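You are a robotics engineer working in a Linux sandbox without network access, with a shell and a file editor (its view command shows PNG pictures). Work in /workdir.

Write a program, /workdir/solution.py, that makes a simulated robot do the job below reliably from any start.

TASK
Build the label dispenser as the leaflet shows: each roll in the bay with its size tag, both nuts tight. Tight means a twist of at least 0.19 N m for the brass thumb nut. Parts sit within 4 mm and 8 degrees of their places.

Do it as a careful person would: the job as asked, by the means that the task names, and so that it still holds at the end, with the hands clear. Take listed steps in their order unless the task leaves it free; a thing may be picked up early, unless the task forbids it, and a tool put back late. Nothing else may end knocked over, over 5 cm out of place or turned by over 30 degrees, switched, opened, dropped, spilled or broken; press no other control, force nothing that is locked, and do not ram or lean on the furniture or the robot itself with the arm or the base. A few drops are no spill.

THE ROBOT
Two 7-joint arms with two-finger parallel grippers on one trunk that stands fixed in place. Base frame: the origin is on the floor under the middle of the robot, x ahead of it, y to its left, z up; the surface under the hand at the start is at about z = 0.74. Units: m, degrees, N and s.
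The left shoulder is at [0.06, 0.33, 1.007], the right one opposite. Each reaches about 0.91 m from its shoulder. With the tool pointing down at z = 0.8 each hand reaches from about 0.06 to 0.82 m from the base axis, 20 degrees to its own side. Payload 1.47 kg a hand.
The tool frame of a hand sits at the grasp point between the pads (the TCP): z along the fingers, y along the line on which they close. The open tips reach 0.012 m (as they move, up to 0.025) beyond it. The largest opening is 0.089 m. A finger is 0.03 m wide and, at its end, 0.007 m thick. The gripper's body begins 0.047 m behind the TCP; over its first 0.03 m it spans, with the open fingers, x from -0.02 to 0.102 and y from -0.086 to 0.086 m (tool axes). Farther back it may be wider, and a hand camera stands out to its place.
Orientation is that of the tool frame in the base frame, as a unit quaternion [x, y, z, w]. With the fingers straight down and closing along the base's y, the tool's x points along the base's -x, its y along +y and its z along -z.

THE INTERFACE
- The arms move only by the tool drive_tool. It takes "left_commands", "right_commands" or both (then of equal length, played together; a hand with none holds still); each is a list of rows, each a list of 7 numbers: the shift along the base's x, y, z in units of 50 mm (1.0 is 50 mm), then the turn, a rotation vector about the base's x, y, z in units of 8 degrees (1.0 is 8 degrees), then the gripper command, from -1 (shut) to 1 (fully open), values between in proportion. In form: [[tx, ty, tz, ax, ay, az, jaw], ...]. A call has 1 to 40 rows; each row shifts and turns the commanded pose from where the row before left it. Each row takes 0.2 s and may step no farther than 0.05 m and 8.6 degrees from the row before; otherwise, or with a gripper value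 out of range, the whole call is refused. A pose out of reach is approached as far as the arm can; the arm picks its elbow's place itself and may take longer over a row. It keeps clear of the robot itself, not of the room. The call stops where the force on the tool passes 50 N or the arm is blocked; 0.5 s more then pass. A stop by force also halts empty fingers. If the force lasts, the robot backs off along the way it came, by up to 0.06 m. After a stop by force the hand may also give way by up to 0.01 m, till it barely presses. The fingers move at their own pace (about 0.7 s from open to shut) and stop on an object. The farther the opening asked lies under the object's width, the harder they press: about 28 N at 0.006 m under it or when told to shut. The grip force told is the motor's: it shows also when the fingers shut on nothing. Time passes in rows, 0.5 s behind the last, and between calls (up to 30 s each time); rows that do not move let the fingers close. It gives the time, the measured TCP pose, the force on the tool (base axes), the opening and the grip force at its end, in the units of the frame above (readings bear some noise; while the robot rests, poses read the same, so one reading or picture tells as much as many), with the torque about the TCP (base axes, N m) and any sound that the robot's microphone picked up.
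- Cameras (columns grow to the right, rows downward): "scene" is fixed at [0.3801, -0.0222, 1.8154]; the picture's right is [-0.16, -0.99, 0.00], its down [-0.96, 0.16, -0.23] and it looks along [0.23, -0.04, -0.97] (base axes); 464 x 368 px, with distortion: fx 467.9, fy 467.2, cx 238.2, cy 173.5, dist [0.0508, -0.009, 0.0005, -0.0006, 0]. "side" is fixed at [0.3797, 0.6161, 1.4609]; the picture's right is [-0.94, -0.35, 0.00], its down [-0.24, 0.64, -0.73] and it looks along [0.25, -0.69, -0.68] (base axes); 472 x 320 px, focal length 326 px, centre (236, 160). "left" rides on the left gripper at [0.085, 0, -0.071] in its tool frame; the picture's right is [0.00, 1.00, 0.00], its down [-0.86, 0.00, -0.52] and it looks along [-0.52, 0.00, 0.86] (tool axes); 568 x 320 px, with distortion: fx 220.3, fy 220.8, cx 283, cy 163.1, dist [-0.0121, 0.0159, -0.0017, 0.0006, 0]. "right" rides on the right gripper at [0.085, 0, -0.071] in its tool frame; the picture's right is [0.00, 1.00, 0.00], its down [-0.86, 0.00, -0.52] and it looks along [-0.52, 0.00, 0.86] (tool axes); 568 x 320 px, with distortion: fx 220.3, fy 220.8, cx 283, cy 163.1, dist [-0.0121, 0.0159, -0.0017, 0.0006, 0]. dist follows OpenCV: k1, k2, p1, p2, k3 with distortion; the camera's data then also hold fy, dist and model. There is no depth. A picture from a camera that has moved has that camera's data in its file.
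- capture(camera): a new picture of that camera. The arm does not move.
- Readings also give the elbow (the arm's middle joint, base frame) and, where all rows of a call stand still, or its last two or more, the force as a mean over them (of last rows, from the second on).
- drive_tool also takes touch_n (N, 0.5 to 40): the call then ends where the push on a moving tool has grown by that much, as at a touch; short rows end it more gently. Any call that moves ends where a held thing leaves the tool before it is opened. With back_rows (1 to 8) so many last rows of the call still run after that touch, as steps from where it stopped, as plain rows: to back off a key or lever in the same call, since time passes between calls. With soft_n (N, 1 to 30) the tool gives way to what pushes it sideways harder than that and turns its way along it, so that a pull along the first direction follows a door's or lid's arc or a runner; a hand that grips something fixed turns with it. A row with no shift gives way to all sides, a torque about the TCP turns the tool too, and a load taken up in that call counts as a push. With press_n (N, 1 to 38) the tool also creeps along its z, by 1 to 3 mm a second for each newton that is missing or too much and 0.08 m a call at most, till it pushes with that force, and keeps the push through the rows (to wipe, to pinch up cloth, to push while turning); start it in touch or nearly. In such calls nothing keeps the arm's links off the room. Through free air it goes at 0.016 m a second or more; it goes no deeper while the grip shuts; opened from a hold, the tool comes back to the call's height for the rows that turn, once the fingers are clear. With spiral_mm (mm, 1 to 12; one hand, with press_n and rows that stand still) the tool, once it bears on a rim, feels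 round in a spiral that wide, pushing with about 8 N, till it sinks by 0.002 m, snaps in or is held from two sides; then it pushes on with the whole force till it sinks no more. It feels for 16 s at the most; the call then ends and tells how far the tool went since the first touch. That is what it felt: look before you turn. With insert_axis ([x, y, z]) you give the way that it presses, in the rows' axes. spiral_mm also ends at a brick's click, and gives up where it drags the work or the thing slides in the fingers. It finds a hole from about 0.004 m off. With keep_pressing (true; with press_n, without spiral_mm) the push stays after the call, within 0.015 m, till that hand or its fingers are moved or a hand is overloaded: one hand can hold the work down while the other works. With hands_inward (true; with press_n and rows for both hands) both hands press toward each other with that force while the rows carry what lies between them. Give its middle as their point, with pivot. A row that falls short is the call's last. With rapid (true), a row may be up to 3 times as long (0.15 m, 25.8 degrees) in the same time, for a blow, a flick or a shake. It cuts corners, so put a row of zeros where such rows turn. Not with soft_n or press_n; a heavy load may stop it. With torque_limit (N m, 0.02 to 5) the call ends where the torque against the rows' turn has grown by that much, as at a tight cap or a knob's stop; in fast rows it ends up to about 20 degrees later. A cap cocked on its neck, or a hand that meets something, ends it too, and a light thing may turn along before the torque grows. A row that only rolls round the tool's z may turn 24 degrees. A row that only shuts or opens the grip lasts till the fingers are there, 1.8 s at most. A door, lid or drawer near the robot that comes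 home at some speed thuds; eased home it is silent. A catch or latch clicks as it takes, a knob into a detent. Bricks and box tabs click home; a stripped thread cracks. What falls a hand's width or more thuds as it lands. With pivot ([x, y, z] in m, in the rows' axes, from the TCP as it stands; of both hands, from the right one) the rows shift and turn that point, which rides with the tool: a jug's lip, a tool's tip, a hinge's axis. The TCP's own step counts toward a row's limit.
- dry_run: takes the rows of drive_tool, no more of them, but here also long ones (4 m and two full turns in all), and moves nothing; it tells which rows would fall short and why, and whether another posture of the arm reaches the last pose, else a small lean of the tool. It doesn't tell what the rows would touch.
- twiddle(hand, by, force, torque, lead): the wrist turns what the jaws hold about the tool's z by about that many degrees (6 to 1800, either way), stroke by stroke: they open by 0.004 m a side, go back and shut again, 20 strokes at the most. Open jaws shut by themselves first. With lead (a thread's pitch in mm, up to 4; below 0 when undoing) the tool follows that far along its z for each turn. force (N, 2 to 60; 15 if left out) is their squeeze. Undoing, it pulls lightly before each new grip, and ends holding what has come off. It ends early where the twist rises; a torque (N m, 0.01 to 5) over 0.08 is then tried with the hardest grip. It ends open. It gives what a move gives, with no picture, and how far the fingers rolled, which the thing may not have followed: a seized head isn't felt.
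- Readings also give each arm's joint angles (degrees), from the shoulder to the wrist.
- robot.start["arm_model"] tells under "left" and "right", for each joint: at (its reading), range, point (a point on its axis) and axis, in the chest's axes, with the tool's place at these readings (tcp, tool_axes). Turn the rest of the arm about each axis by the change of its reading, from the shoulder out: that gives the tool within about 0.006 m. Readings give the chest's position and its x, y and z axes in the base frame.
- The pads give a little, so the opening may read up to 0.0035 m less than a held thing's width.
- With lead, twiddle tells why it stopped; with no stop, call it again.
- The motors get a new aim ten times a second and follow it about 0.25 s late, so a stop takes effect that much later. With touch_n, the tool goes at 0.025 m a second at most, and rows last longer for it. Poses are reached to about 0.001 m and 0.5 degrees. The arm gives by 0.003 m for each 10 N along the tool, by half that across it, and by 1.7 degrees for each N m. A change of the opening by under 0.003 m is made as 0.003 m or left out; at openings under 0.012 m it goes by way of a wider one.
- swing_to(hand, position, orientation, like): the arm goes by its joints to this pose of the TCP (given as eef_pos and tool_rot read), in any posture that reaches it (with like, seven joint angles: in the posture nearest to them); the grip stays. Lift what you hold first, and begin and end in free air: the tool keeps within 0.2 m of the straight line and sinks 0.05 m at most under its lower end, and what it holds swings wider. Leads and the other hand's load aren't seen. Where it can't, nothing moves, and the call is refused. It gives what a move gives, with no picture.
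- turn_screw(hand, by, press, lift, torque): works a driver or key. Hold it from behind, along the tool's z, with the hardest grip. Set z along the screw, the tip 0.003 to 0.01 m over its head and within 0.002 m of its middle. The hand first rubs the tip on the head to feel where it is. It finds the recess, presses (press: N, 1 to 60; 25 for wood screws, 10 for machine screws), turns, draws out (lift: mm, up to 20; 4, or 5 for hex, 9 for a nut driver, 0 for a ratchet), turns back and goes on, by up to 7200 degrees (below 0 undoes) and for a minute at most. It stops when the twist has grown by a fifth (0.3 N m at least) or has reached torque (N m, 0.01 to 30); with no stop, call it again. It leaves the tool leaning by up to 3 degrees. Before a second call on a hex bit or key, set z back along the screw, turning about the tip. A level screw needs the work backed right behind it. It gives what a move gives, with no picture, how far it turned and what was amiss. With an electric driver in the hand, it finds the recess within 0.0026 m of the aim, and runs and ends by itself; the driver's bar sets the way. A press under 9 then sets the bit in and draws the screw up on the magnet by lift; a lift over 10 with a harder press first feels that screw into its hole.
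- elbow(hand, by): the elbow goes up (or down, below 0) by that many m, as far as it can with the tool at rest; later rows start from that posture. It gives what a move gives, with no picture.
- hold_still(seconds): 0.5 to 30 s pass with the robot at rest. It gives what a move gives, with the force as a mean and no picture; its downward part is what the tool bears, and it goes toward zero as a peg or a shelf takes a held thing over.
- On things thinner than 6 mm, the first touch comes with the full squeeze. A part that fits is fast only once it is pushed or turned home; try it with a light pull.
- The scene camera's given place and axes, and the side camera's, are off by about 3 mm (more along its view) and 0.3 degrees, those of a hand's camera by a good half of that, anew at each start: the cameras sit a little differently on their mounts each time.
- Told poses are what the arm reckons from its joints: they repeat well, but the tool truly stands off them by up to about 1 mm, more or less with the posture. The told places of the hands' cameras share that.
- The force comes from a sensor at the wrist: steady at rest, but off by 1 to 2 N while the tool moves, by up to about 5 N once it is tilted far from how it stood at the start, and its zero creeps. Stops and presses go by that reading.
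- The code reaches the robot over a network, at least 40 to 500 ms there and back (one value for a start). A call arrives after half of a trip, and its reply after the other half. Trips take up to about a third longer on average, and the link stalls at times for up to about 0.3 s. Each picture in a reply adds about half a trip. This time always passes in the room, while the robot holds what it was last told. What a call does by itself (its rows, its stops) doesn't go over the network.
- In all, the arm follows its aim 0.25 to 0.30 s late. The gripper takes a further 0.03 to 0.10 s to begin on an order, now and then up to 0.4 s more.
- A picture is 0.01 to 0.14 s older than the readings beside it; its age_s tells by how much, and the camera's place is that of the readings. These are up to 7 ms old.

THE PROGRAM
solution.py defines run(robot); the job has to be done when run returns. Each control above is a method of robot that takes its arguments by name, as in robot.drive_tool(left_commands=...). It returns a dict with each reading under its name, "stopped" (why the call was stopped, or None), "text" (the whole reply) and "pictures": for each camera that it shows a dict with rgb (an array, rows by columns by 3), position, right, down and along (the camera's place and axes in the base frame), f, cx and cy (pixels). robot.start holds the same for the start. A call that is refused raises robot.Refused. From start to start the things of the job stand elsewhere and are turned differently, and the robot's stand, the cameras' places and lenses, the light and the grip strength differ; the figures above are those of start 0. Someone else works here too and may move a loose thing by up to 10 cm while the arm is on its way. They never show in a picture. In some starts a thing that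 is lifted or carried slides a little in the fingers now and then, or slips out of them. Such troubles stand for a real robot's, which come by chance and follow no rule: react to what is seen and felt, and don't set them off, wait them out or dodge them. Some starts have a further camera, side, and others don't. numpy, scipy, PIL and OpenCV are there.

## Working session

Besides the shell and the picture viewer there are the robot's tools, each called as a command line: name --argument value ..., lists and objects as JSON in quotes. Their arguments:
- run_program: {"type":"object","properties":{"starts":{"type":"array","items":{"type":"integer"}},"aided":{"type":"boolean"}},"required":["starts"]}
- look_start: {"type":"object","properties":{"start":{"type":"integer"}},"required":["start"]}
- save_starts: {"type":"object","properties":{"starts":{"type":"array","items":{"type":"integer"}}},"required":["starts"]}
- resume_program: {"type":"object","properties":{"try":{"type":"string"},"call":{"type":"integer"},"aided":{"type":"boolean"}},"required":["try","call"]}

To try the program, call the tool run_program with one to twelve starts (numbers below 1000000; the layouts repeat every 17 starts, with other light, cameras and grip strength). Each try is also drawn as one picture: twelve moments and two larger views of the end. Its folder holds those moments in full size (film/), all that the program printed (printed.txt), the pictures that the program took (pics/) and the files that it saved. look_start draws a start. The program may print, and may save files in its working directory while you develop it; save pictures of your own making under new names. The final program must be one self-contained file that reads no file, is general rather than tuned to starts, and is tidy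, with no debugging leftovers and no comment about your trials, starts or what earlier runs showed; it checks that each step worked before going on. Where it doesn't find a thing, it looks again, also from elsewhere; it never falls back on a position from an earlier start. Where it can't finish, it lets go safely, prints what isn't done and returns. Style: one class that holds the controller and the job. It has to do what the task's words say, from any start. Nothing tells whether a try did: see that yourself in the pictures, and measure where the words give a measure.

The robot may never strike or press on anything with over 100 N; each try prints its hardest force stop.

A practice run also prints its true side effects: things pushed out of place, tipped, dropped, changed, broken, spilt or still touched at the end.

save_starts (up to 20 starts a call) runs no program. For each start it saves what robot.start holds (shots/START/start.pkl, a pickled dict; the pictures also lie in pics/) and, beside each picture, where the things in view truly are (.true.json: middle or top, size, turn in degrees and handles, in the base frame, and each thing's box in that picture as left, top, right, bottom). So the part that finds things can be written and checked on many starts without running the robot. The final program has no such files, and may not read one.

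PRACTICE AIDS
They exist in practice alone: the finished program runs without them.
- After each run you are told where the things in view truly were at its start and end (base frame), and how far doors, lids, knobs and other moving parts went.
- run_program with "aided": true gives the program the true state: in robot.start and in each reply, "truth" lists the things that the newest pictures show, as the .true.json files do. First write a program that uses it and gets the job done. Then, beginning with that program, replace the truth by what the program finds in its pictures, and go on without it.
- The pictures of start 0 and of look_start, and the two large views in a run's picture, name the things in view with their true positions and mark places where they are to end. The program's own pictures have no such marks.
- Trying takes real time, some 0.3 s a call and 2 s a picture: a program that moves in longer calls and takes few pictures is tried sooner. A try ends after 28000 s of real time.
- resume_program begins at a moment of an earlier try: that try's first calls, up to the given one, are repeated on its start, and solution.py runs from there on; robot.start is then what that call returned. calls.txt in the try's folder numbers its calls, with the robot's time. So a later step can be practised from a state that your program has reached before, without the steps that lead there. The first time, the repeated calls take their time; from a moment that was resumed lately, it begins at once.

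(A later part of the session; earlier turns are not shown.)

```bash
cd /workdir && cat src/e_search.py src/f_ground.py
```

```text
# ---------------------------------------------------------------- finding parts

def open_pixels(view, known):
    """A map, at a third of the picture's size, of where no known thing covers the view."""
    grid = np.stack(np.meshgrid(*(np.arange(1, n + 2, 3) for n in view.size)), -1)
    eye = view.pose[:3, 3]
    far = eye + 2 * sight_lines(view, grid)
    free = np.ones(len(far), bool)
    for model, T, grow in list(known) + view.blockers:
        back = inverse(T)
        free &= ~blocked(model, apply(back, eye), apply(back, far), grow)
    return free.reshape(grid.shape[:2])


def colours_at(view, free, points, colours):
    """How well points (camera frame) match colours, and whether nothing known hides them."""
    pixels = project(view, points)
    u, v = np.moveaxis(np.clip(pixels + .5, 0, view.size - 1).astype(np.int32), -1, 0)
    return view.colours[colours, v, u] / np.float32(255), free[v // 3, u // 3] & in_picture(view, pixels, 0)


def colour_score(kind, views, masks, poses, count=96):
    """For many poses at once, how far the pictures have the part's colours within its outline and not round it."""
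    aspects, (score, agreed, asked) = kind.aspects, np.zeros((3, len(poses)))
    gain, toll = np.resize(np.float32([1.5, 1.5, -3.6]), count), np.resize(np.float32([.22, .22, 0]), count)
    for view, free in zip(views, masks):
        C = (inverse(view.pose) @ poses).astype(np.float32)
        reach = kind.model.radius * view.focal[0] / np.maximum(C[:, 2, 3], .05)
        near = in_picture(view, project(view, C[:, :3, 3]), -reach[:, None])
        R, centres = C[near, :3, :3], C[near, None, :3, 3]
        side = (-(centres @ R)[:, 0] @ DIRECTIONS.T).argmax(1)
        colours = aspects.colours[side, :count]
        match, shown = colours_at(view, free, aspects.points[side, :count] @ np.swapaxes(R, 1, 2) + centres, colours)
        if kind.glossy:
            shown &= (gain < 0) | ((aspects.points[side, :count] * poses[near, None, 2, :3]).sum(2) > 3 * MM)
        size = np.minimum(aspects.areas[side] * view.focal[0] ** 2 / (centres[:, 0] ** 2).sum(1) / 300, 1)
        score[near] += size * ((match * gain - toll) * shown).mean(1)
        own = shown & (colours == kind.colour) & (gain > 0)
        agreed[near] += size * (match * own).mean(1)
        asked[near] += size * own.mean(1)
    return np.minimum(score, score * agreed / (asked + .1))


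def scattered(poses, spread, count, rng, frame=np.eye(3)):
    """Random poses round each of the given ones; spread is in m and rad along the frame's axes."""
    noise = (rng.normal(size=(len(poses), count, 6)) * spread).reshape(-1, 2, 3) @ frame.T
    noise[::count] = 0
    result = np.repeat(poses, count, 0)
    result[:, :3, 3] += noise[:, 0]
    result[:, :3, :3] = Rotation.from_rotvec(noise[:, 1]).as_matrix() @ result[:, :3, :3]
    return result


def resting_poses(kind, views, masks, levels, area, rng, tilt=0., count=60000):
    """Random ways for a part to lie on given levels in an area (middle, half sizes), where the pictures have its colour.

    Most of them lean, by about tilt."""
    eyes, rays = np.zeros((2, 0, 3))
    for view, free in zip(views, masks):
        v, u = np.nonzero(view.colours[kind.colour] > 150)
        pixels = rng.permutation(np.c_[u, v][free[v // 3, u // 3]])[:6000]
        if len(pixels):
            rays = np.vstack([rays, sight_lines(view, pixels)])
            eyes = np.vstack([eyes, np.tile(view.pose[:3, 3], (len(pixels), 1))])

    def reaching(heights):
        return eyes + rays * ((heights - eyes[:, 2]) / np.minimum(rays[:, 2], -1e-3))[:, None]

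    inside = np.flatnonzero((np.abs(reaching(max(levels))[:, :2] - area[0][:2]) < np.add(area[1], .03)).all(1))
    if not len(inside):
        return np.zeros((0, 4, 4))
    pick = rng.choice(inside, count)
    eyes, rays = eyes[pick], rays[pick]
    rests = np.array(kind.rests + kind.rests[:1])
    which = rng.integers(len(rests), size=count)
    poses = np.tile(np.eye(4), (count, 1, 1))
    yaws = rng.uniform(0, 4, (count, 1))
    yaws[::3] = np.round(yaws[::3])  # things on trays tend to lie square
    leans = rng.normal(size=(count, 3)) * [tilt, tilt, 0] * rng.choice([0, .5, 1.2], (count, 1))
    poses[:, :3, :3] = (Rotation.from_rotvec(leans) * Rotation.from_rotvec(yaws * np.pi / 2 * Z)).as_matrix() @ rests[which]
    poses[:, 2, 3] = rng.choice(levels, count) - (np.float32(poses[:, 2, :3]) @ np.float32(kind.model.corners.T)).min(1)
    own = kind.probes.points[kind.probes.colours == kind.colour]
    offsets = (poses[:, :3, :3] @ rng.choice(own, count)[..., None])[..., 0]
    spots = reaching(poses[:, 2, 3] + offsets[:, 2])
    poses[:, :2, 3] = (spots - offsets)[:, :2]
    agreed, asked = np.zeros((2, count))
    for view, free in zip(views, masks):
        match, shown = colours_at(view, free, apply(inverse(view.pose), spots), kind.colour)
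        agreed, asked = agreed + match * shown, asked + shown
    _, cell, crowd = np.unique(np.round(spots[:, :2] / .025) @ [1, 1000], return_inverse=True, return_counts=True)
    chance = (agreed / (asked + 1)) ** 2 / (crowd[cell] + 30) * (np.abs(poses[:, :2, 3] - area[0][:2]) < area[1]).all(1)
    best = np.argsort(-chance / rng.random(count))[:count // 6]
    return poses[best[chance[best] > 0]]


def outline_gap(kind, A, B):
    """How far (m) the part's ends are apart in two poses, its symmetries aside."""
    error = gap(A, nearest_twin(kind, B, A))
    return np.linalg.norm(error[:3]) + np.linalg.norm(error[3:]) * kind.model.radius


def nearest_twin(kind, T, other):
    """Of the poses that look the same as T, the one that is turned most like the other."""
    twins = T @ kind.symmetries
    twin = twins[np.einsum('nij,ij->n', twins[:, :3, :3], other[:3, :3]).argmax()]
    if kind.round:
        R = twin[:3, :3].T @ other[:3, :3]
        twin = twin @ pose(rotation=turn(Z, np.arctan2(R[1, 0] - R[0, 1], R[0, 0] + R[1, 1]) / DEG))
    return twin


def settled(kind, T):
    """T with a round part's y axis level, and without a tilt that is too small to be real."""
    if kind.round:
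        axis = T[:3, 2]
        y = unit(np.cross(Z if abs(axis[2]) < .95 else X, axis))
        T = pose(T[:3, 3], np.c_[np.cross(y, axis), y, axis])
    up = T[:3, :3] @ (np.eye(3)[np.abs(T[2, :3]).argmax()] * np.sign(T[2, :3]))
    tilt = np.cross(up, Z)
    return nudged(T, np.r_[0, 0, 0, tilt]) if np.linalg.norm(tilt) * kind.model.radius < 2.5 * MM else T


def best_poses(kind, views, masks, poses, spread, rng, count, frame=np.eye(3)):
    """Distinct poses among the given ones that fit the colours best, each improved by random steps."""
    def distinct(poses, scores, count, apart):
        kept = []
        ends = np.abs(poses[:, :3, :3]) @ kind.model.corners.max(0)
        marks = np.c_[poses[:, :3, 3], ends, poses[:, :3, 2] * kind.model.radius * (len(kind.symmetries) == 24)]
        while len(kept) < count and len(scores) and scores.max() > -np.inf:
            kept.append(scores.argmax())
            scores[np.linalg.norm(marks - marks[kept[-1]], axis=1) < apart] = -np.inf
        return poses[kept]

    size = kind.model.radius
    poses = distinct(poses, colour_score(kind, views, masks, poses, 36), 4 * count, .25 * min(size, .06))
    if not len(poses):
        return poses
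    for scale, probes in ((1.5, 48), (1, 48), (.7, 48), (.5, 96), (.35, 96), (.25, 96), (.15, 96)):
        trials = scattered(poses, np.multiply(spread, scale), 40, rng, frame)
        scores = colour_score(kind, views, masks, trials, probes).reshape(len(poses), -1)
        poses = trials.reshape(len(poses), -1, 4, 4)[np.arange(len(poses)), scores.argmax(1)]
        if scale < .6:
            poses = distinct(poses, scores.max(1), count, .15 * min(size, .04))
    return poses


def judge(kind, views, T, known):
    """How well a pose agrees with the pictures: shares of edges and of colours found, and points in view.

    Pictures from near count for more."""
    sums, count, probes = np.zeros((3, 2)), 0, kind.probes
    for view in views:
        C = inverse(view.pose) @ T
        points, tangents = visible_edges(view, kind.model, T, known)
        if len(points) > 8:
            offset, weight = match_edges(view, *edge_lines(view, C, points, tangents), 1.)
            edges = np.minimum(weight / .3, 1) * np.exp(-.5 * (offset / .9) ** 2)
            seen = (unit(inverse(C)[:3, 3] - probes.points) * probes.normals).sum(1) > .2
            if kind.glossy:  # its sides mirror what it lies on
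                seen &= probes.normals @ T[2, :3] > .55
            seen[seen] = in_sight(view, apply(T, probes.points[seen]), known)
            u, v = (project(view, apply(C, probes.points[seen])) + .5).astype(int).T
            colours = view.colours[probes.colours[seen], v, u] / 255
            nearness = min((view.focal[0] / max(C[2, 3], .1) / 1000) ** 2, 2)
            sums += nearness * np.array([(a.sum(), len(a)) for a in (edges, colours, colours[probes.colours[seen] == kind.colour])])
            count += len(points)
    edges, *colours = (sums[:, 0] + [0, 2, 2]) / (sums[:, 1] + [1, 4, 4])
    return Record(pose=T, edges=edges, colour=min(colours), pattern=colours[0], seen=count / len(kind.model.points),
                  quality=edges * min(colours))


def loose_spread(kind):
    """How well the pose of a part that has been found is known."""
    swing = min(7 * DEG, 2.5 * MM / kind.model.radius)
    return np.array([2 * MM, 2 * MM, 1.5 * MM, swing / 3, swing / 3, swing])


def convincing(fit):
    return fit.edges > .5 and fit.colour > (.3 if fit.edges > .62 else .4) and fit.seen > .4


def beyond_doubt(fit):
    return convincing(fit) and fit.edges > .62


def letter_up(kind, views, T, known):
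    """A tag's pose, turned in its plane so that the edge which its letter is nearest to is the top."""
    band = np.array(list(product(np.linspace(-7, 7, 12), (0,), np.linspace(7.5, 12, 5)))) * MM
    turns, ink = [T @ pose(rotation=turn(Y, a)) for a in range(0, 360, 90)], np.zeros((4, 2))
    for view, (k, turned) in product(views, enumerate(turns)):
        line = view.pose[:3, 3] - T[:3, 3]
        facing = unit(line) @ T[:3, 1]
        points = apply(turned, band + 1.5 * MM * np.sign(facing) * Y)
        points = points[in_sight(view, points, known) & ((points[:, 2] > view.table + 18 * MM) | (abs(T[2, 1]) > .5))]
        if abs(facing) > .3 and len(points):
            pixels = project(view, apply(inverse(view.pose), points))
            slope = np.hypot(*(sample(image, pixels)[:, 0] for image in view.slope))
            ink[k] += facing ** 2 / (line @ line) * np.array([slope.sum(), len(slope)])
    ink = ink[:, 0] / (ink[:, 1] + .1 * ink[:, 1].max() + 1e-9)
    return turns[(ink - np.roll(ink, 2) + .005 * np.array([turned[2, 2] for turned in turns])).argmax()]


def edge_terms(kind, views, T, known, count=10000):
    """For each view that shows the part, up to so many of its visible edge points and their tangents."""
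    terms = [(view, *visible_edges(view, kind.model, T, known)) for view in views]
    return [(view, p[::len(p) // count + 1], t[::len(p) // count + 1]) for view, p, t in terms if len(p) > 8]


def edge_score(terms, poses):
    """For many poses at once, how much of the part's edges falls on edges in the pictures."""
    score = np.zeros(len(poses))
    for view, points, tangents in terms:
        if len(points):
            pixels, normals = edge_lines(view, inverse(view.pose) @ poses, points, tangents)
            strength = (contrast(view, pixels, normals) ** 2).sum(-1) * in_picture(view, pixels)
            score += (strength / (strength + .05 ** 2)).sum(1)
    return score


def shaken(kind, views, T, known, spread, rng, frame=np.eye(3)):
    """The pose near T with the best edge score."""
    terms = edge_terms(kind, views, T, known, 120)
    poses = T[None]
    for scale, count, keep in ((1, 400, 8), (.4, 40, 4), (.15, 40, 1)):
        poses = scattered(poses, np.multiply(spread, scale), count, rng, frame)
        poses = poses[np.argsort(-edge_score(terms, poses), kind='stable')[:keep]]
    return poses[0]


def slid(kind, views, T, known, reach):
    """A long part slid along itself, by reach at most, to where its ends and holes show."""
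    terms = []
    for view, points, tangents in edge_terms(kind, views, T, known):
        across = np.abs(tangents @ kind.length) < .6
        terms.append((view, points[across], tangents[across]))
    shifts = np.linspace(-reach, reach, 2 * int(reach / MM) + 1)
    poses = np.array([T @ pose(shift * kind.length) for shift in shifts])
    return poses[((edge_score(terms, poses) + 1) * (1 - .2 * np.abs(shifts) / reach)).argmax()]


def refine(kind, views, T, known, spread, frame=np.eye(3), reaches=((3, 2.5, 2, 1.5), (1.2, 1, .8, .7))):
    """Fits a pose to the pictures' edges and judges it."""
    for stage in reaches:
        terms = edge_terms(kind, views, T, known, 400)
        backs = [inverse(view.pose) for view, _, _ in terms]

        def moved(x, start=T):
            return nudged(start, np.r_[frame @ x[:3], frame @ x[3:]])

        T = moved(align(terms, lambda x: backs @ moved(x) if terms else [], spread, stage)[0])
    return judge(kind, views, T, known)


def anchor(view, base, known):
    """Takes the arm's small error of place out of a view, by where the base shows in it."""
    points, tangents = visible_edges(view, base.kind.model, base.pose, known, 2)
    if len(points) > 60:
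        x = align([(view, points, tangents)], lambda x: [inverse(nudged(view.pose, x)) @ base.pose],
                  [.6 * MM] * 3 + [.08 * DEG] * 3, (2, 1.5, 1.2, 1, .8))[0]
        view.pose = nudged(view.pose, x)


# ---------------------------------------------------------------- height maps (1 mm cells, base frame)

MAP_CORNER, MAP_SIZE = np.array([100, -770]), np.array([900, 1500])


def cells(points):
    """Row and column of the map under points."""
    index = np.clip((points[..., :2] * 1000 - MAP_CORNER).astype(np.int32), 0, MAP_SIZE - 1)
    return index[..., 0], index[..., 1]


def stamp(ground, model, T):
    """Raises a height map to the top of a model."""
    for piece in model.pieces:
        i, j = cells(apply(T, piece.ends.reshape(-1, 3)))
        x, y = (np.arange(k.min(), k.max() + 1) + corner + .5 for k, corner in zip((i, j), MAP_CORNER))
        normals = piece.planes[:, :3] @ T[:3, :3].T
        room = piece.planes[:, 3] + normals @ T[:3, 3] - (x[:, None, None] * normals[:, 0] + y[:, None] * normals[:, 1]) * MM
        up = normals[:, 2] > -1e-6
        levels = room / np.where(up, np.maximum(normals[:, 2], 1e-6), normals[:, 2])
        top, bottom = levels[..., up].min(2), levels[..., ~up].max(2)
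        window = ground[i.min():i.max() + 1, j.min():j.max() + 1]
        window[:] = np.where(top >= bottom, np.maximum(window, top), window)


def widened(ground, margin):
    """A height map with everything on it grown sideways by a margin (mm)."""
    shape = cv2.MORPH_ELLIPSE if margin < 8 else cv2.MORPH_RECT
    return cv2.dilate(ground, cv2.getStructuringElement(shape, (2 * margin + 1,) * 2))


def headroom(ground, poses, points):
    """For each pose, the least height of its points above a height map."""
    result = np.zeros(len(poses))
    for first in range(0, len(poses), 200):
        some = poses[first:first + 200].astype(np.float32)
        placed = points.astype(np.float32) @ np.swapaxes(some[:, :3, :3], 1, 2) + some[:, None, :3, 3]
        result[first:first + 200] = (placed[..., 2] - ground[cells(placed)]).min(1)
    return result


HAND_BALLS = np.array([[0, 28, -5, 30], [0, -28, -5, 30], [0, 45, -55, 45], [0, -45, -55, 45], [85, 0, -72, 34],
                       [0, 0, -110, 62], [0, 0, -180, 55], [0, 0, -250, 65]]) * MM


def arm_balls(arm, joints, load=()):
    """Spheres (x, y, z, radius) that cover an arm, its hand and the points (tool frame) of its load."""
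    tools, points, _ = forward(arm, joints)
    balls = np.vstack([HAND_BALLS] + [np.r_[p, 20 * MM] for p in load])
    centres = [balls[:, :3] @ np.swapaxes(tools[:, :3, :3], 1, 2) + tools[:, None, :3, 3]]
    for a, b in ((0, 3), (3, 5)):
        centres.append(points[:, a, None] + np.linspace(0, 1, 5)[:, None] * (points[:, b] - points[:, a])[:, None])
    radii = np.r_[balls[:, 3], np.full(10, .085)]
    return np.concatenate([np.concatenate(centres, 1), np.tile(radii[:, None], (len(joints), 1, 1))], 2)


def ball_gap(some, others):
    """For each row of spheres, its least distance from one set of spheres."""
    distance = np.linalg.norm(some[:, :, None, :3] - others[:, :3], axis=3)
    return (distance - some[:, :, None, 3] - others[:, 3]).min((1, 2))
```

```bash
cd /workdir && cat src/g_motion.py
```

```text
# ---------------------------------------------------------------- the controller and the job

HANDS = ('left', 'right')
OTHER = dict(zip(HANDS, HANDS[::-1]))
WIDEST = 89  # mm between the open fingers
TWIST = .26  # N m on a tight nut
PITCH = 1.  # mm
STANDOFF = .16  # from where a hand comes in to take a part over from the other
# Ways to fit the hand in, the best first: play of each finger, margin beside it and room under it (mm), then a toll.
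FITS = ((6, 4, 1, 0), (3, 4, 1, .6), (6, 2, -1.2, 1.3), (3, 2, -1.2, 1.8), (2, 1, -1.2, 3))
LENS = np.array([85, 0, -70.7]) * MM  # a hand camera's place in its tool frame
LINK = solid([cylinder(2, 75, -40, 380)], step=100)
STAND = solid([box((-200, 165), (-465, 465), (650, 745)), box((-100, 50), (-80, 80), (0, 650))] +
              [cylinder(2, 68, 745, 1000, (60, y)) for y in (330, -330)], step=100)


def downward(yaw, pitch=0.):
    """Tool orientation: fingers down, camera towards the robot; then pitched away from the camera and yawed."""
    return turn(Z, yaw) @ turn(Y, -pitch) @ np.diag([-1., 1, -1])


class Setback(Exception):
    """A step did not go as planned; it can be tried again."""


class Assembler:
    """Drives the robot, keeps track of where the parts are and builds the dispenser."""

    def __init__(self, robot):
        self.robot = robot
        self.state = dict(robot.start)
        self.rng = np.random.default_rng(0)
        chest = pose(self.state['chest position'], Rotation.from_matrix(np.array(self.state['chest axes']).T).as_matrix())
        self.arms = {hand: make_arm(self.state['arm_model'][hand], chest) for hand in HANDS}
        self.jaw = {hand: WIDEST for hand in HANDS}
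        self.held = dict.fromkeys(HANDS)
        self.cast = {}
        self.mount = {camera: np.eye(4) for camera in (*HANDS, 'scene')}
        self.drift = {camera: np.zeros(3) for camera in self.mount}
        self.misreadings, self.lens = {}, {}
        for hand in HANDS:
            camera = camera_pose(self.state['pictures'][hand])
            self.lens[hand] = pose(LENS, self.reading(hand)[:3, :3].T @ camera[:3, :3])
            self.misreadings[hand] = [camera[:3, 3] - apply(self.reading(hand), LENS)]
        self.table = .74
        self.base = Record(kind=make_base(), pose=None)
        self.parts = make_kit()
        for part in self.parts:
            part.pose, part.seen, part.hold, part.width, part.done = None, None, None, 0, False
        self.boards = np.zeros(MAP_SIZE, np.float32)
        self.wood, self.bare = np.ones(MAP_SIZE // 4, np.uint8), np.zeros(MAP_SIZE // 4, np.uint8)
        self.maps, self.failed = {}, []

    # ------------------------------------------------------------ readings

    def note(self, reply):
        self.state.update(reply)
        for hand, part in self.held.items():
            if part:
                part.pose = self.tool(hand) @ part.hold
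        return reply

    def reading(self, hand):
        return pose(self.state[hand + '_eef_pos'], Rotation.from_quat(self.state[hand + '_tool_rot']).as_matrix())

    def tool(self, hand):
        """A tool's pose: its reading, corrected by what the pictures have shown."""
        return shifted(self.reading(hand), np.median(self.misreadings[hand][-15:], 0) + self.drift[hand])

    def joints(self, hand):
        return np.array(self.state[hand + '_joint angles'])

    def opening(self, hand):
        return min(self.state[hand + '_opening'] / MM, WIDEST)

    def hand(self, hand):
        return hand_model(int(round(self.opening(hand))))

    # ------------------------------------------------------------ what stands in the way

    def lying(self, but=()):
        """The parts that are known to be on the table or in the dispenser."""
        return [p for p in self.parts if p.pose is not None and p.hold is None and not any(p is q for q in but)]

    def shapes(self, but=()):
        return [(p.kind.model, p.pose, .5 * MM) for p in self.lying(but)]

    def ground(self, margin, but=(), wary=False):
        """Height map, grown by a margin (mm).

        A wary one also allows for holders, for things beside the kit and for loose parts that get moved."""
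        parts = self.lying(but) + [self.base] * (self.base.pose is not None)
        key = (wary, b''.join(p.pose.tobytes() for p in parts), self.boards.sum())
        if key not in self.maps:
            ground = self.boards + np.float32(self.table)
            if wary:
                ground[:] = self.table + .11
                if parts:
                    i, j = cells(np.vstack([apply(p.pose, p.kind.model.corners) for p in parts]))
                    ground[:i.max() + 30, max(j.min() - 70, 0):j.max() + 70] = self.table + .025
                for part in (p for p in self.lying(but) if not p.done):
                    corners = apply(part.pose, part.kind.model.corners)
                    i, j = cells(corners)
                    window = ground[max(i.min() - 85, 0):i.max() + 85, max(j.min() - 85, 0):j.max() + 85]
                    window[:] = np.maximum(window, min(corners[:, 2].max(), self.table + .09))
            for part in parts:
                stamp(ground, part.kind.model, part.pose)
            if self.base.pose is not None:
                stamp(ground, LEAFLET, self.base.pose)
            self.maps = dict(list(self.maps.items())[-2:])
            self.maps[key] = {0: ground}
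        levels = self.maps[key]
        if margin not in levels:
            levels[margin] = widened(levels[0], margin)
        return levels[margin]

    def load(self, hand, step):
        """Points (tool frame) on what a hand holds."""
        part = self.held[hand]
        if not part:
            return np.zeros((0, 3))
        points = apply(part.hold, np.vstack([part.kind.model.points, part.kind.model.skin]))
        return points[np.unique(np.round(points / step), axis=0, return_index=True)[1]]

    def in_free_air(self, hand, tools, spare=0.):
        """Which tool poses keep the hand, as it is or opened, and its load well above everything."""
        models = [self.hand(hand)] + [hand_model(WIDEST)] * (not self.held[hand])
        points = np.vstack([m.fingers[::4] for m in models] + [models[-1].body, self.load(hand, 12 * MM)])
        return headroom(self.ground(16, wary=True), tools, points) > 12 * MM + spare

    def arm_gap(self, hand, joints):
        """For rows of joint angles, how far the arm is from the other one."""
        other = OTHER[hand]
        balls = arm_balls(self.arms[other], self.joints(other)[None], self.load(other, .03))[0]
        if self.held[other]:  # it is about to go down
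            balls = np.vstack([balls, balls - [0, 0, self.held[other].kind.entry + .015, 0]])
        return ball_gap(arm_balls(self.arms[hand], joints, self.load(hand, .03)), balls)

    # ------------------------------------------------------------ moving

    def drive(self, hand, target=None, opening=None, step=.03, wait=1, **guard):
        """A straight move and a change of the opening (mm). Tells why it stopped early, if it did."""
        if opening is not None:
            self.jaw[hand] = opening
        jaw = float(np.clip(2 * self.jaw[hand] / WIDEST - 1, -1, 1))
        rows = [[0.] * 6 + [jaw]] * wait
        if target is not None:
            error = gap(self.tool(hand), target)
            count = int(np.clip(max(np.linalg.norm(error[:3]) / step, np.linalg.norm(error[3:]) / (6 * DEG)) + 1, 1, 40 - wait))
            rows = [[*map(float, error / count / np.repeat([.05, 8 * DEG], 3)), jaw]] * count + rows
        return self.note(self.robot.drive_tool(**{hand + '_commands': rows}, **guard))['stopped']

    def glide(self, hand, target, exact=False, **how):
        """A straight move through free air."""
        for _ in range(3):
            stopped = self.drive(hand, target, **how)
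            if stopped:
                raise Setback(stopped)
            if np.linalg.norm(gap(self.tool(hand), target)[:3]) < (.45 * MM if exact else 3 * MM):
                return
        if np.linalg.norm(gap(self.tool(hand), target)[:3]) > 3 * MM:
            raise Setback('the arm falls short')

    def unwind(self, hand, position):
        """Shifts a hand a little way, while its wrist turns back from the end of its range."""
        joints = self.joints(hand)
        axis = forward(self.arms[hand], joints[None])[2][0, 6]
        back = turn(axis, np.clip(joints[6], -120, 120) - joints[6])
        self.glide(hand, pose(position, back @ self.tool(hand)[:3, :3]), step=.002)

    def free_path(self, hand, start, end, spare):
        """The joint angles along a swing; None if it leaves the free air."""
        path = np.linspace(start, end, int(np.abs(end - start).max() / 2.5) + 2)
        return path if self.in_free_air(hand, forward(self.arms[hand], path)[0], spare).all() else None

    def swing(self, hand, target, joints):
        """A move by the joints, in legs short enough to stay on the path that is checked. False if it can't be made."""
        start = self.joints(hand)
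        if self.free_path(hand, start, joints, -.008) is None:
            return False
        legs = int(np.abs(joints - start)[:6].max() / 60) + 1
        path = np.linspace(start, joints, legs + 1)[1:]
        target = shifted(target, (self.reading(hand) - self.tool(hand))[:3, 3])
        for T, like in zip([*forward(self.arms[hand], path)[0][:-1], target], path):
            try:
                reply = self.robot.swing_to(hand=hand, position=T[:3, 3].tolist(), like=like.tolist(),
                                            orientation=Rotation.from_matrix(T[:3, :3]).as_quat().tolist())
            except self.robot.Refused:
                return False
            if self.note(reply)['stopped']:
                raise Setback(reply['stopped'])
        return True

    def route(self, hand, target, spare):
        """The shortest way to a pose of the form: straight up, a swing with height to spare, straight down."""
        arm, lifts = self.arms[hand], np.array([0, .025, .05, .08, .12, .16, .2, .25])
        ends = []
        for T, now in ((self.tool(hand), self.joints(hand)), (target, None)):
            poses = np.array([shifted(T, lift * Z) for lift in lifts])
            joints, reached = postures(arm, poses, now)
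            ends.append(Record(poses=poses, joints=joints, good=reached))
        up, down = ends
        up.joints[0], up.good[0] = self.joints(hand), True
        for end in ends:
            end.good = end.good & self.in_free_air(hand, end.poses, spare)
        pairs = product(np.flatnonzero(up.good), np.flatnonzero(down.good))
        for i, j in sorted(pairs, key=lambda pair: sum(pair) + np.count_nonzero(pair)):
            path = self.free_path(hand, up.joints[i], down.joints[j], spare)
            if path is not None:
                room = self.arm_gap(hand, np.vstack([up.joints[:i + 1], path, down.joints[:j + 1]]))
                return Record(up=up.poses[i] if i else None, over=down.poses[j], joints=down.joints[j], down=j > 0,
                              crowded=room.min() < min(.02, room[0] - .005))

    def travel(self, hand, target, down=True, yielding=False):
        """Takes a hand to a pose, or without down to the free air above it; higher ways are tried after a refusal.

        If the arms would come close, the other one goes aside first, or a yielding one backs away from it."""
        other = OTHER[hand]
        for spare in (0, .02, .04, .08):
            way = self.route(hand, target, spare)
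            if way and way.crowded:
                if yielding:
                    away = unit((self.tool(hand) - self.tool(other))[:3, 3] * [1, 1, 0])
                    self.glide(hand, shifted(self.tool(hand), .08 * away + .04 * Z))
                elif not self.held[other]:
                    self.park(other, yielding=True)
                way = self.route(hand, target, spare)
            if not way or way.crowded:
                break
            if way.up is not None:
                self.glide(hand, way.up)
            if self.swing(hand, way.over, way.joints):
                if way.down and down:
                    self.glide(hand, target)
                return
        self.failed.append(target)
        raise Setback('there is no free way for the %s hand' % hand)

    def park(self, hand, yielding=False):
        """Takes a hand aside."""
        side = np.sign(self.arms[hand].points[0, 1])
        target = pose([.36, .54 * side, self.table + .25], downward(120 * side))
        if np.linalg.norm(gap(self.tool(hand), target)[:3]) > .01:
            self.travel(hand, target, yielding=yielding)
```

```bash
cd /workdir && cat src/h_look.py
```

```text
    # ------------------------------------------------------------ looking

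    def true_pose(self, view):
        return shifted(view.told, self.drift[view.camera]) @ self.mount[view.camera]

    def look(self, camera):
        """A new picture, with the robot's own parts noted as things that hide others."""
        picture = self.robot.capture(camera=camera)['pictures'][camera]
        if camera not in self.cast:
            self.cast[camera] = colour_cast(picture)
        view = make_view(picture, self.cast[camera])
        view.camera, view.table = camera, self.table
        view.pose = self.true_pose(view)
        if camera in HANDS:
            self.misreadings[camera].append(view.told[:3, 3] - apply(self.reading(camera), LENS))
        view.blockers.append((STAND, np.eye(4), 0))
        for hand in HANDS:
            own = hand == camera
            view.blockers.append((self.hand(hand).seen if own else self.hand(hand).whole, self.tool(hand), (1 if own else 2) * MM))
            points = forward(self.arms[hand], self.joints(hand)[None])[1][0]
            for a, b in () if own else ((0, 3), (3, 5)):
                R = Rotation.align_vectors([points[b] - points[a]], [Z])[0].as_matrix()
                view.blockers.append((LINK, pose(points[a], R), 0))
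        return view

    def viewpoints(self, hand, points, distance, hiding=(), earlier=(), facing=None):
        """Tool poses, the best first, from which a hand's camera sees points well.

        earlier: places that they were seen from; facing: a line to look along, if possible."""
        centre = points.mean(0)
        aim = self.lens[hand][:3, :3] @ unit(np.array([0, -.15, 1]))
        pitches, fars = ((-25, -5, 15, 35), (1, 1.3, 1.7)) if facing is None else ((15, 30, 45), (1, 1.25, 1.5, 1.8, 2.2))
        tools = np.array([pose(centre - R @ (self.lens[hand][:3, 3] + distance * far * aim), R) for far in fars
                          for R in (downward(yaw, pitch) for yaw in range(0, 360, 20) for pitch in pitches)])
        joints, good = postures(self.arms[hand], tools)
        good[good] = self.in_free_air(hand, tools[good])
        if self.held[OTHER[hand]]:
            good[good] = self.arm_gap(hand, joints[good]) > .04
        tools, joints = tools[good], joints[good]
        eyes = (tools @ self.lens[hand])[:, :3, 3]
        lines = unit(eyes - centre)
        cost = np.linalg.norm(eyes - centre, axis=1) / distance * .7 + np.abs(joints - self.joints(hand)).sum(1) / 900
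        for eye in earlier:
            cost += 6 * np.maximum(lines @ unit(eye - centre) - .6, 0)
        if facing is not None:
            cost += 2 * (1 - np.abs(lines @ facing))
        near = [(m, inverse(T), grow) for m, T, grow in hiding if np.linalg.norm(T[:3, 3] - centre) < m.radius + .25]
        order = cost.argsort()[:40]
        for k in order:
            hidden = np.zeros(len(points), bool)
            for model, back, grow in near + [(hand_model(WIDEST).seen, inverse(tools[k]), 2 * MM)]:
                hidden |= blocked(model, apply(back, eyes[k]), apply(back, points), grow)
            local = apply(inverse(tools[k] @ self.lens[hand]), points)
            hidden |= (np.abs(local[:, :2]) > local[:, 2:] * [1.2, .68]).any(1)
            cost[k] += 3 * hidden.mean()
        return tools[sorted(order, key=lambda k: cost[k])]

    def turn_to(self, hand, points, distance, **wishes):
        """Moves a hand to where its camera sees points."""
        for T in self.viewpoints(hand, points, distance, **wishes)[:6]:
            try:
                self.travel(hand, T)
            except Setback:
                continue
            if self.jaw[hand] < WIDEST:
                self.drive(hand, opening=WIDEST)
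            return
        raise Setback('the %s hand finds no place to look from' % hand)

    def look_at(self, hand, points, distance, **wishes):
        self.turn_to(hand, points, distance, **wishes)
        return self.look(hand)

    def nearer_hand(self, position):
        return min(HANDS, key=lambda hand: np.linalg.norm(position - self.arms[hand].points[0]))

    def rough_base(self, view):
        """The base's pose by one picture, if it shows there."""
        kind, masks = self.base.kind, [open_pixels(view, [])]
        spread = np.array([8 * MM, 8 * MM, 1e-6, 1e-6, 1e-6, 3 * DEG])
        guesses = resting_poses(kind, [view], masks, [self.table], ((.6, 0), (.3, .5)), self.rng)
        guesses = [T @ pose(rotation=turn(Z, a)) for T in best_poses(kind, [view], masks, guesses, spread, self.rng, 2)
                   for a in (0, 180)]
        fits = [refine(kind, [view], shaken(kind, [view], T, [], spread * .7, self.rng), [], spread) for T in guesses]
        fit = max(fits, key=lambda fit: fit.quality, default=None)
        if fit and fit.colour > .6 and fit.edges > .55:
            return fit.pose

    def find_base(self):
        """Finds the base, from the scene camera or else from a hand, and looks at it closely with both hands."""
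        for hand in HANDS:
            self.park(hand)
        self.base.pose = self.rough_base(self.look('scene'))
        for hand, y in product(HANDS, (0, .15, -.15)):
            if self.base.pose is None:
                self.base.pose = self.rough_base(self.look_at(hand, np.array([[.55, y, self.table]]), .3))
        if self.base.pose is None:
            raise Setback('the base is nowhere to be seen')
        corners = apply(self.base.pose, np.array(list(product((-.08, 0, .08), (-.14, 0, .14), (.01,)))))
        views = []
        for hand in HANDS[::-1]:
            for _ in range(3):
                views.append(self.look_at(hand, corners, .24, earlier=[v.pose[:3, 3] for v in views if v.camera == hand]))
        self.calibrate(views)
        return views

    def calibrate(self, views):
        """Fits the base's pose and the cameras' seats to the pictures of the base and of the fingers."""
        kind, fingers = self.base.kind, fingertip_model(self.opening('left'))
        own = []
        for hand in HANDS:
            seat, eye = inverse(self.lens[hand]), self.lens[hand][:3, 3]
            keep = fingers.points[:, 2] > fingers.corners[:, 2].max() - 27 * MM
            keep &= ~blocked(fingers, eye, 2 * fingers.points - eye, -.25 * MM)
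            terms = [(view, fingers.points[keep][k::2], fingers.tangents[keep][k::2])
                     for k, view in zip((0, 1, 0), (v for v in views if v.camera == hand))]
            x = align(terms, lambda x: [inverse(twist(x)) @ seat] * len(terms), [2 * MM] * 3 + [.17 * DEG] * 3,
                      (7, 6, 5, 4, 3, 3, 2, 2, 1.5, 1, 1, .7))[0]
            self.mount[hand] = twist(x)
            own += terms
        for view in views:
            view.pose = self.true_pose(view)

        spread = np.array([4 * MM, 4 * MM, 2 * MM, 1e-6, 1e-6, .7 * DEG])
        guesses = [shaken(kind, views, self.base.pose, [], spread * k, self.rng) for k in (1, 1.5, 2, 2)]
        fit = max((refine(kind, views, T, [], spread) for T in guesses), key=lambda fit: fit.edges)
        if fit.edges < .45:
            raise Setback('the base does not show clearly')

        terms = [(view, *visible_edges(view, kind.model, fit.pose, [], 2)) for view in views] + own

        def unpack(x):
            return (nudged(fit.pose, x[:6]), dict(zip(HANDS, x[6:12].reshape(2, 3))),
                    {hand: self.mount[hand] @ twist(d) for hand, d in zip(HANDS, x[12:24].reshape(2, 6))})

        def transforms(x):
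            base, drift, mount = unpack(x)
            cameras = [nudged(shifted(v.told, drift[v.camera]) @ mount[v.camera], d) for v, d in zip(views, x[24:].reshape(-1, 6))]
            return ([inverse(camera) @ base for camera in cameras] +
                    [inverse(self.lens[v.camera] @ mount[v.camera]) for v, _, _ in own])

        x = align(terms, transforms, np.r_[spread, [.5 * MM] * 6, ([1.5 * MM] * 3 + [.17 * DEG] * 3) * 2,
                                          ([.3 * MM] * 3 + [.035 * DEG] * 3) * len(views)])[0]
        self.base.pose, drift, mount = unpack(x)
        self.drift.update(drift)
        self.mount.update(mount)
        self.table = self.base.pose[2, 3]
        for view in views:
            view.pose = self.true_pose(view)

    def scan(self, areas, distance, rounds=2, views=()):
        """Pictures of areas (centre, half sizes) of the table, each from several sides."""
        new = []
        for centre, half in areas:
            points = centre + np.array(list(product((-1, 0, 1), (-1, 0, 1), (0,)))) * [*half, 0]
            hand = self.nearer_hand(centre)
            earlier = [v.pose[:3, 3] for v in views if angle(v.pose[:3, 2], centre - v.pose[:3, 3]) < 25]
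            for _ in range(rounds):
                try:
                    new.append(self.look_at(hand, points, distance, earlier=earlier))
                    earlier.append(new[-1].pose[:3, 3])
                except Setback:
                    break
        return new

    def follow_base(self):
        """Looks whether the base has been pushed. If so, it and what is built into it are noted in their new place."""
        kind, old, known = self.base.kind, self.base.pose, self.shapes()
        views = self.scan([(apply(old, [0, y, .01]), (.09, .07)) for y in (-.08, .08)], .24)
        spread = np.array([3 * MM, 3 * MM, 1e-6, 1e-6, 1e-6, DEG])
        guesses = [old] + [shaken(kind, views, old, known, spread * k, self.rng) for k in (1, 2, 4)]
        fit = max((refine(kind, views, T, known, spread) for T in guesses), key=lambda fit: fit.edges)
        if outline_gap(kind, fit.pose, old) > MM and fit.edges > judge(kind, views, old, known).edges + .05:
            self.base.pose = fit.pose
            for part in self.lying():
                if part.done or np.linalg.norm(gap(part.pose, old @ part.seat)[:3]) < .012:
                    part.pose = fit.pose @ inverse(old) @ part.pose

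    def table_areas(self):
        """The table round the base, in pieces that fit into one picture."""
        spots = [(x, y) for y in (-.3, .31) for x in (-.15, .03)] + [(-.17, 0)]
        return [(apply(self.base.pose, [x, y, .02]), (.1, .13)) for x, y in spots]

    def map_table(self, views):
        """Notes where the trays are, and where table and trays are bare and smooth."""
        x, y = np.meshgrid(*(np.arange(2, n, 4) + corner for n, corner in zip(MAP_SIZE, MAP_CORNER)), indexing='ij')
        middle, half = self.work_area()
        inside = (np.abs(x * MM - middle[0]) < half[0]) & (np.abs(y * MM - middle[1]) < half[1])
        points = np.c_[x[inside] * MM, y[inside] * MM, np.full(inside.sum(), self.table + 7 * MM)]
        known = [(model, T, 2 * MM) for model, T, _ in self.shapes() + self.fixed_shapes()]
        sums = np.zeros((3, len(points)))
        for view in views:
            rays = points - view.pose[:3, 3]
            weight = np.maximum(-unit(rays)[:, 2] - .3, 0) / (rays ** 2).sum(1) * in_sight(view, points, known)
            pixels = project(view, apply(inverse(view.pose), points))
            slope = np.sqrt(sum(sample(image, pixels) ** 2 for image in view.slope).sum(1))
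            sums += weight * [np.ones(len(points)), sample(view.colours[COLOURS.index('wood')], pixels) / 255, np.minimum(slope, .06)]
        seen = sums[0] > 1
        for grid, values in ((self.wood, sums[1] > .3 * sums[0]), (self.bare, sums[2] < .022 * sums[0])):
            grid[inside] = np.where(seen, values, grid[inside])
        trays = cv2.morphologyEx(self.wood, cv2.MORPH_OPEN, np.ones((2, 2)))
        trays = cv2.morphologyEx(trays, cv2.MORPH_CLOSE, np.ones((5, 5)))
        self.boards = np.kron(trays, np.full((4, 4), 8 * MM, np.float32))

    # ------------------------------------------------------------ finding the parts

    def work_area(self):
        """Middle and half sizes of the table's part that the kit is spread over."""
        return apply(self.base.pose, -.02 * X), (.235, .59)

    def fixed_shapes(self):
        return [(self.base.kind.model, self.base.pose, .2 * MM), (LEAFLET, self.base.pose, 0)]

    def fit(self, part, views, T, spread, frame=np.eye(3), slide=.012):
        """Fits a part to the pictures, from a pose that is known within spread (along the frame's axes)."""
        kind, known = part.kind, self.shapes([part]) + self.fixed_shapes()
        views = [dulled(view) for view in views] if kind.glossy else views
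        fits = []
        for start in (T, shaken(kind, views, T, known, spread, self.rng, frame)):
            if kind.model.radius > .1:
                start = slid(kind, views, refine(kind, views, start, known, spread, frame, ((2, 1.5, 1),)).pose, known, slide)
            fits.append(refine(kind, views, start, known, 2 * spread, frame))
        return max(fits, key=lambda fit: fit.quality)

    def fit_loose(self, part, views, T, slide=.012):
        """Fits a part that lies about; a round one is also tried the other way round."""
        spread = loose_spread(part.kind)
        fit = self.fit(part, views, T, spread, slide=slide)
        if len(part.kind.symmetries) == 24:
            flipped = self.fit(part, views, fit.pose @ pose(rotation=turn(X, 180)), spread)
            return max(fit, flipped, key=lambda fit: fit.edges * fit.pattern)
        return fit

    def search(self, part, views, area=None):
        """The best fit for a part, leaving out what other parts account for; None if it doesn't show.

        Within a given area (middle, half sizes) it may have fallen: it can lean, and lie on the base."""
        fallen = area is not None
        kind = part.kind = fallen and part.kind.fallen or part.kind
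        masks = [open_pixels(view, self.shapes([part]) + self.fixed_shapes()[fallen:]) for view in views]
        levels = self.table + np.array([0, 8, 8, 16] + [0, 8, 8, 21, 28, 38, 50, 62] * fallen) * MM
        tilt = fallen * min(35 * DEG, 25 * MM / kind.model.radius)
        guesses = resting_poses(kind, views, masks, levels, area or self.work_area(), self.rng, tilt)
        swing = min(25 * DEG, 8 * MM / kind.model.radius)
        spread = np.array([6 * MM, 6 * MM, 2 * MM, swing / 3, swing / 3, swing]) * ([1, 1, 2, 3, 3, 1] if fallen else 1)
        guesses = list(best_poses(kind, views, masks, guesses, spread, self.rng, 5))
        if fallen:
            guesses += [T for T in (part.seen, self.seat(part)) if T is not None and (np.abs(T[:2, 3] - area[0][:2]) < area[1]).all()]
        best = None
        for T in guesses:
            fit = self.fit_loose(part, views, self.fit(part, views, T, spread / 2.5, slide=.045).pose if fallen else T, .045)
            if convincing(fit) and (not best or fit.quality > best.quality):
                best = fit
            if best and best.edges > .64 and best.colour > .6 and not fallen:
                break
        return best

    def survey(self):
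        """Finds the base, the parts and the trays. What doesn't show is looked for again from other sides."""
        views = self.find_base()
        order = ('roll', 'red strip', 'divider', 'cheek', 'silver strip', 'roller', 'tag', 'nut')
        for rounds in (2, 1, 1):
            views += self.scan(self.table_areas(), .24, rounds, views)
            for name, part in product(order, self.parts):
                fit = part.kind.name.endswith(name) and part.pose is None and self.search(part, views)
                if fit:
                    part.pose = part.seen = fit.pose
            if len(self.lying()) == len(self.parts):
                break
        self.map_table(views)
```

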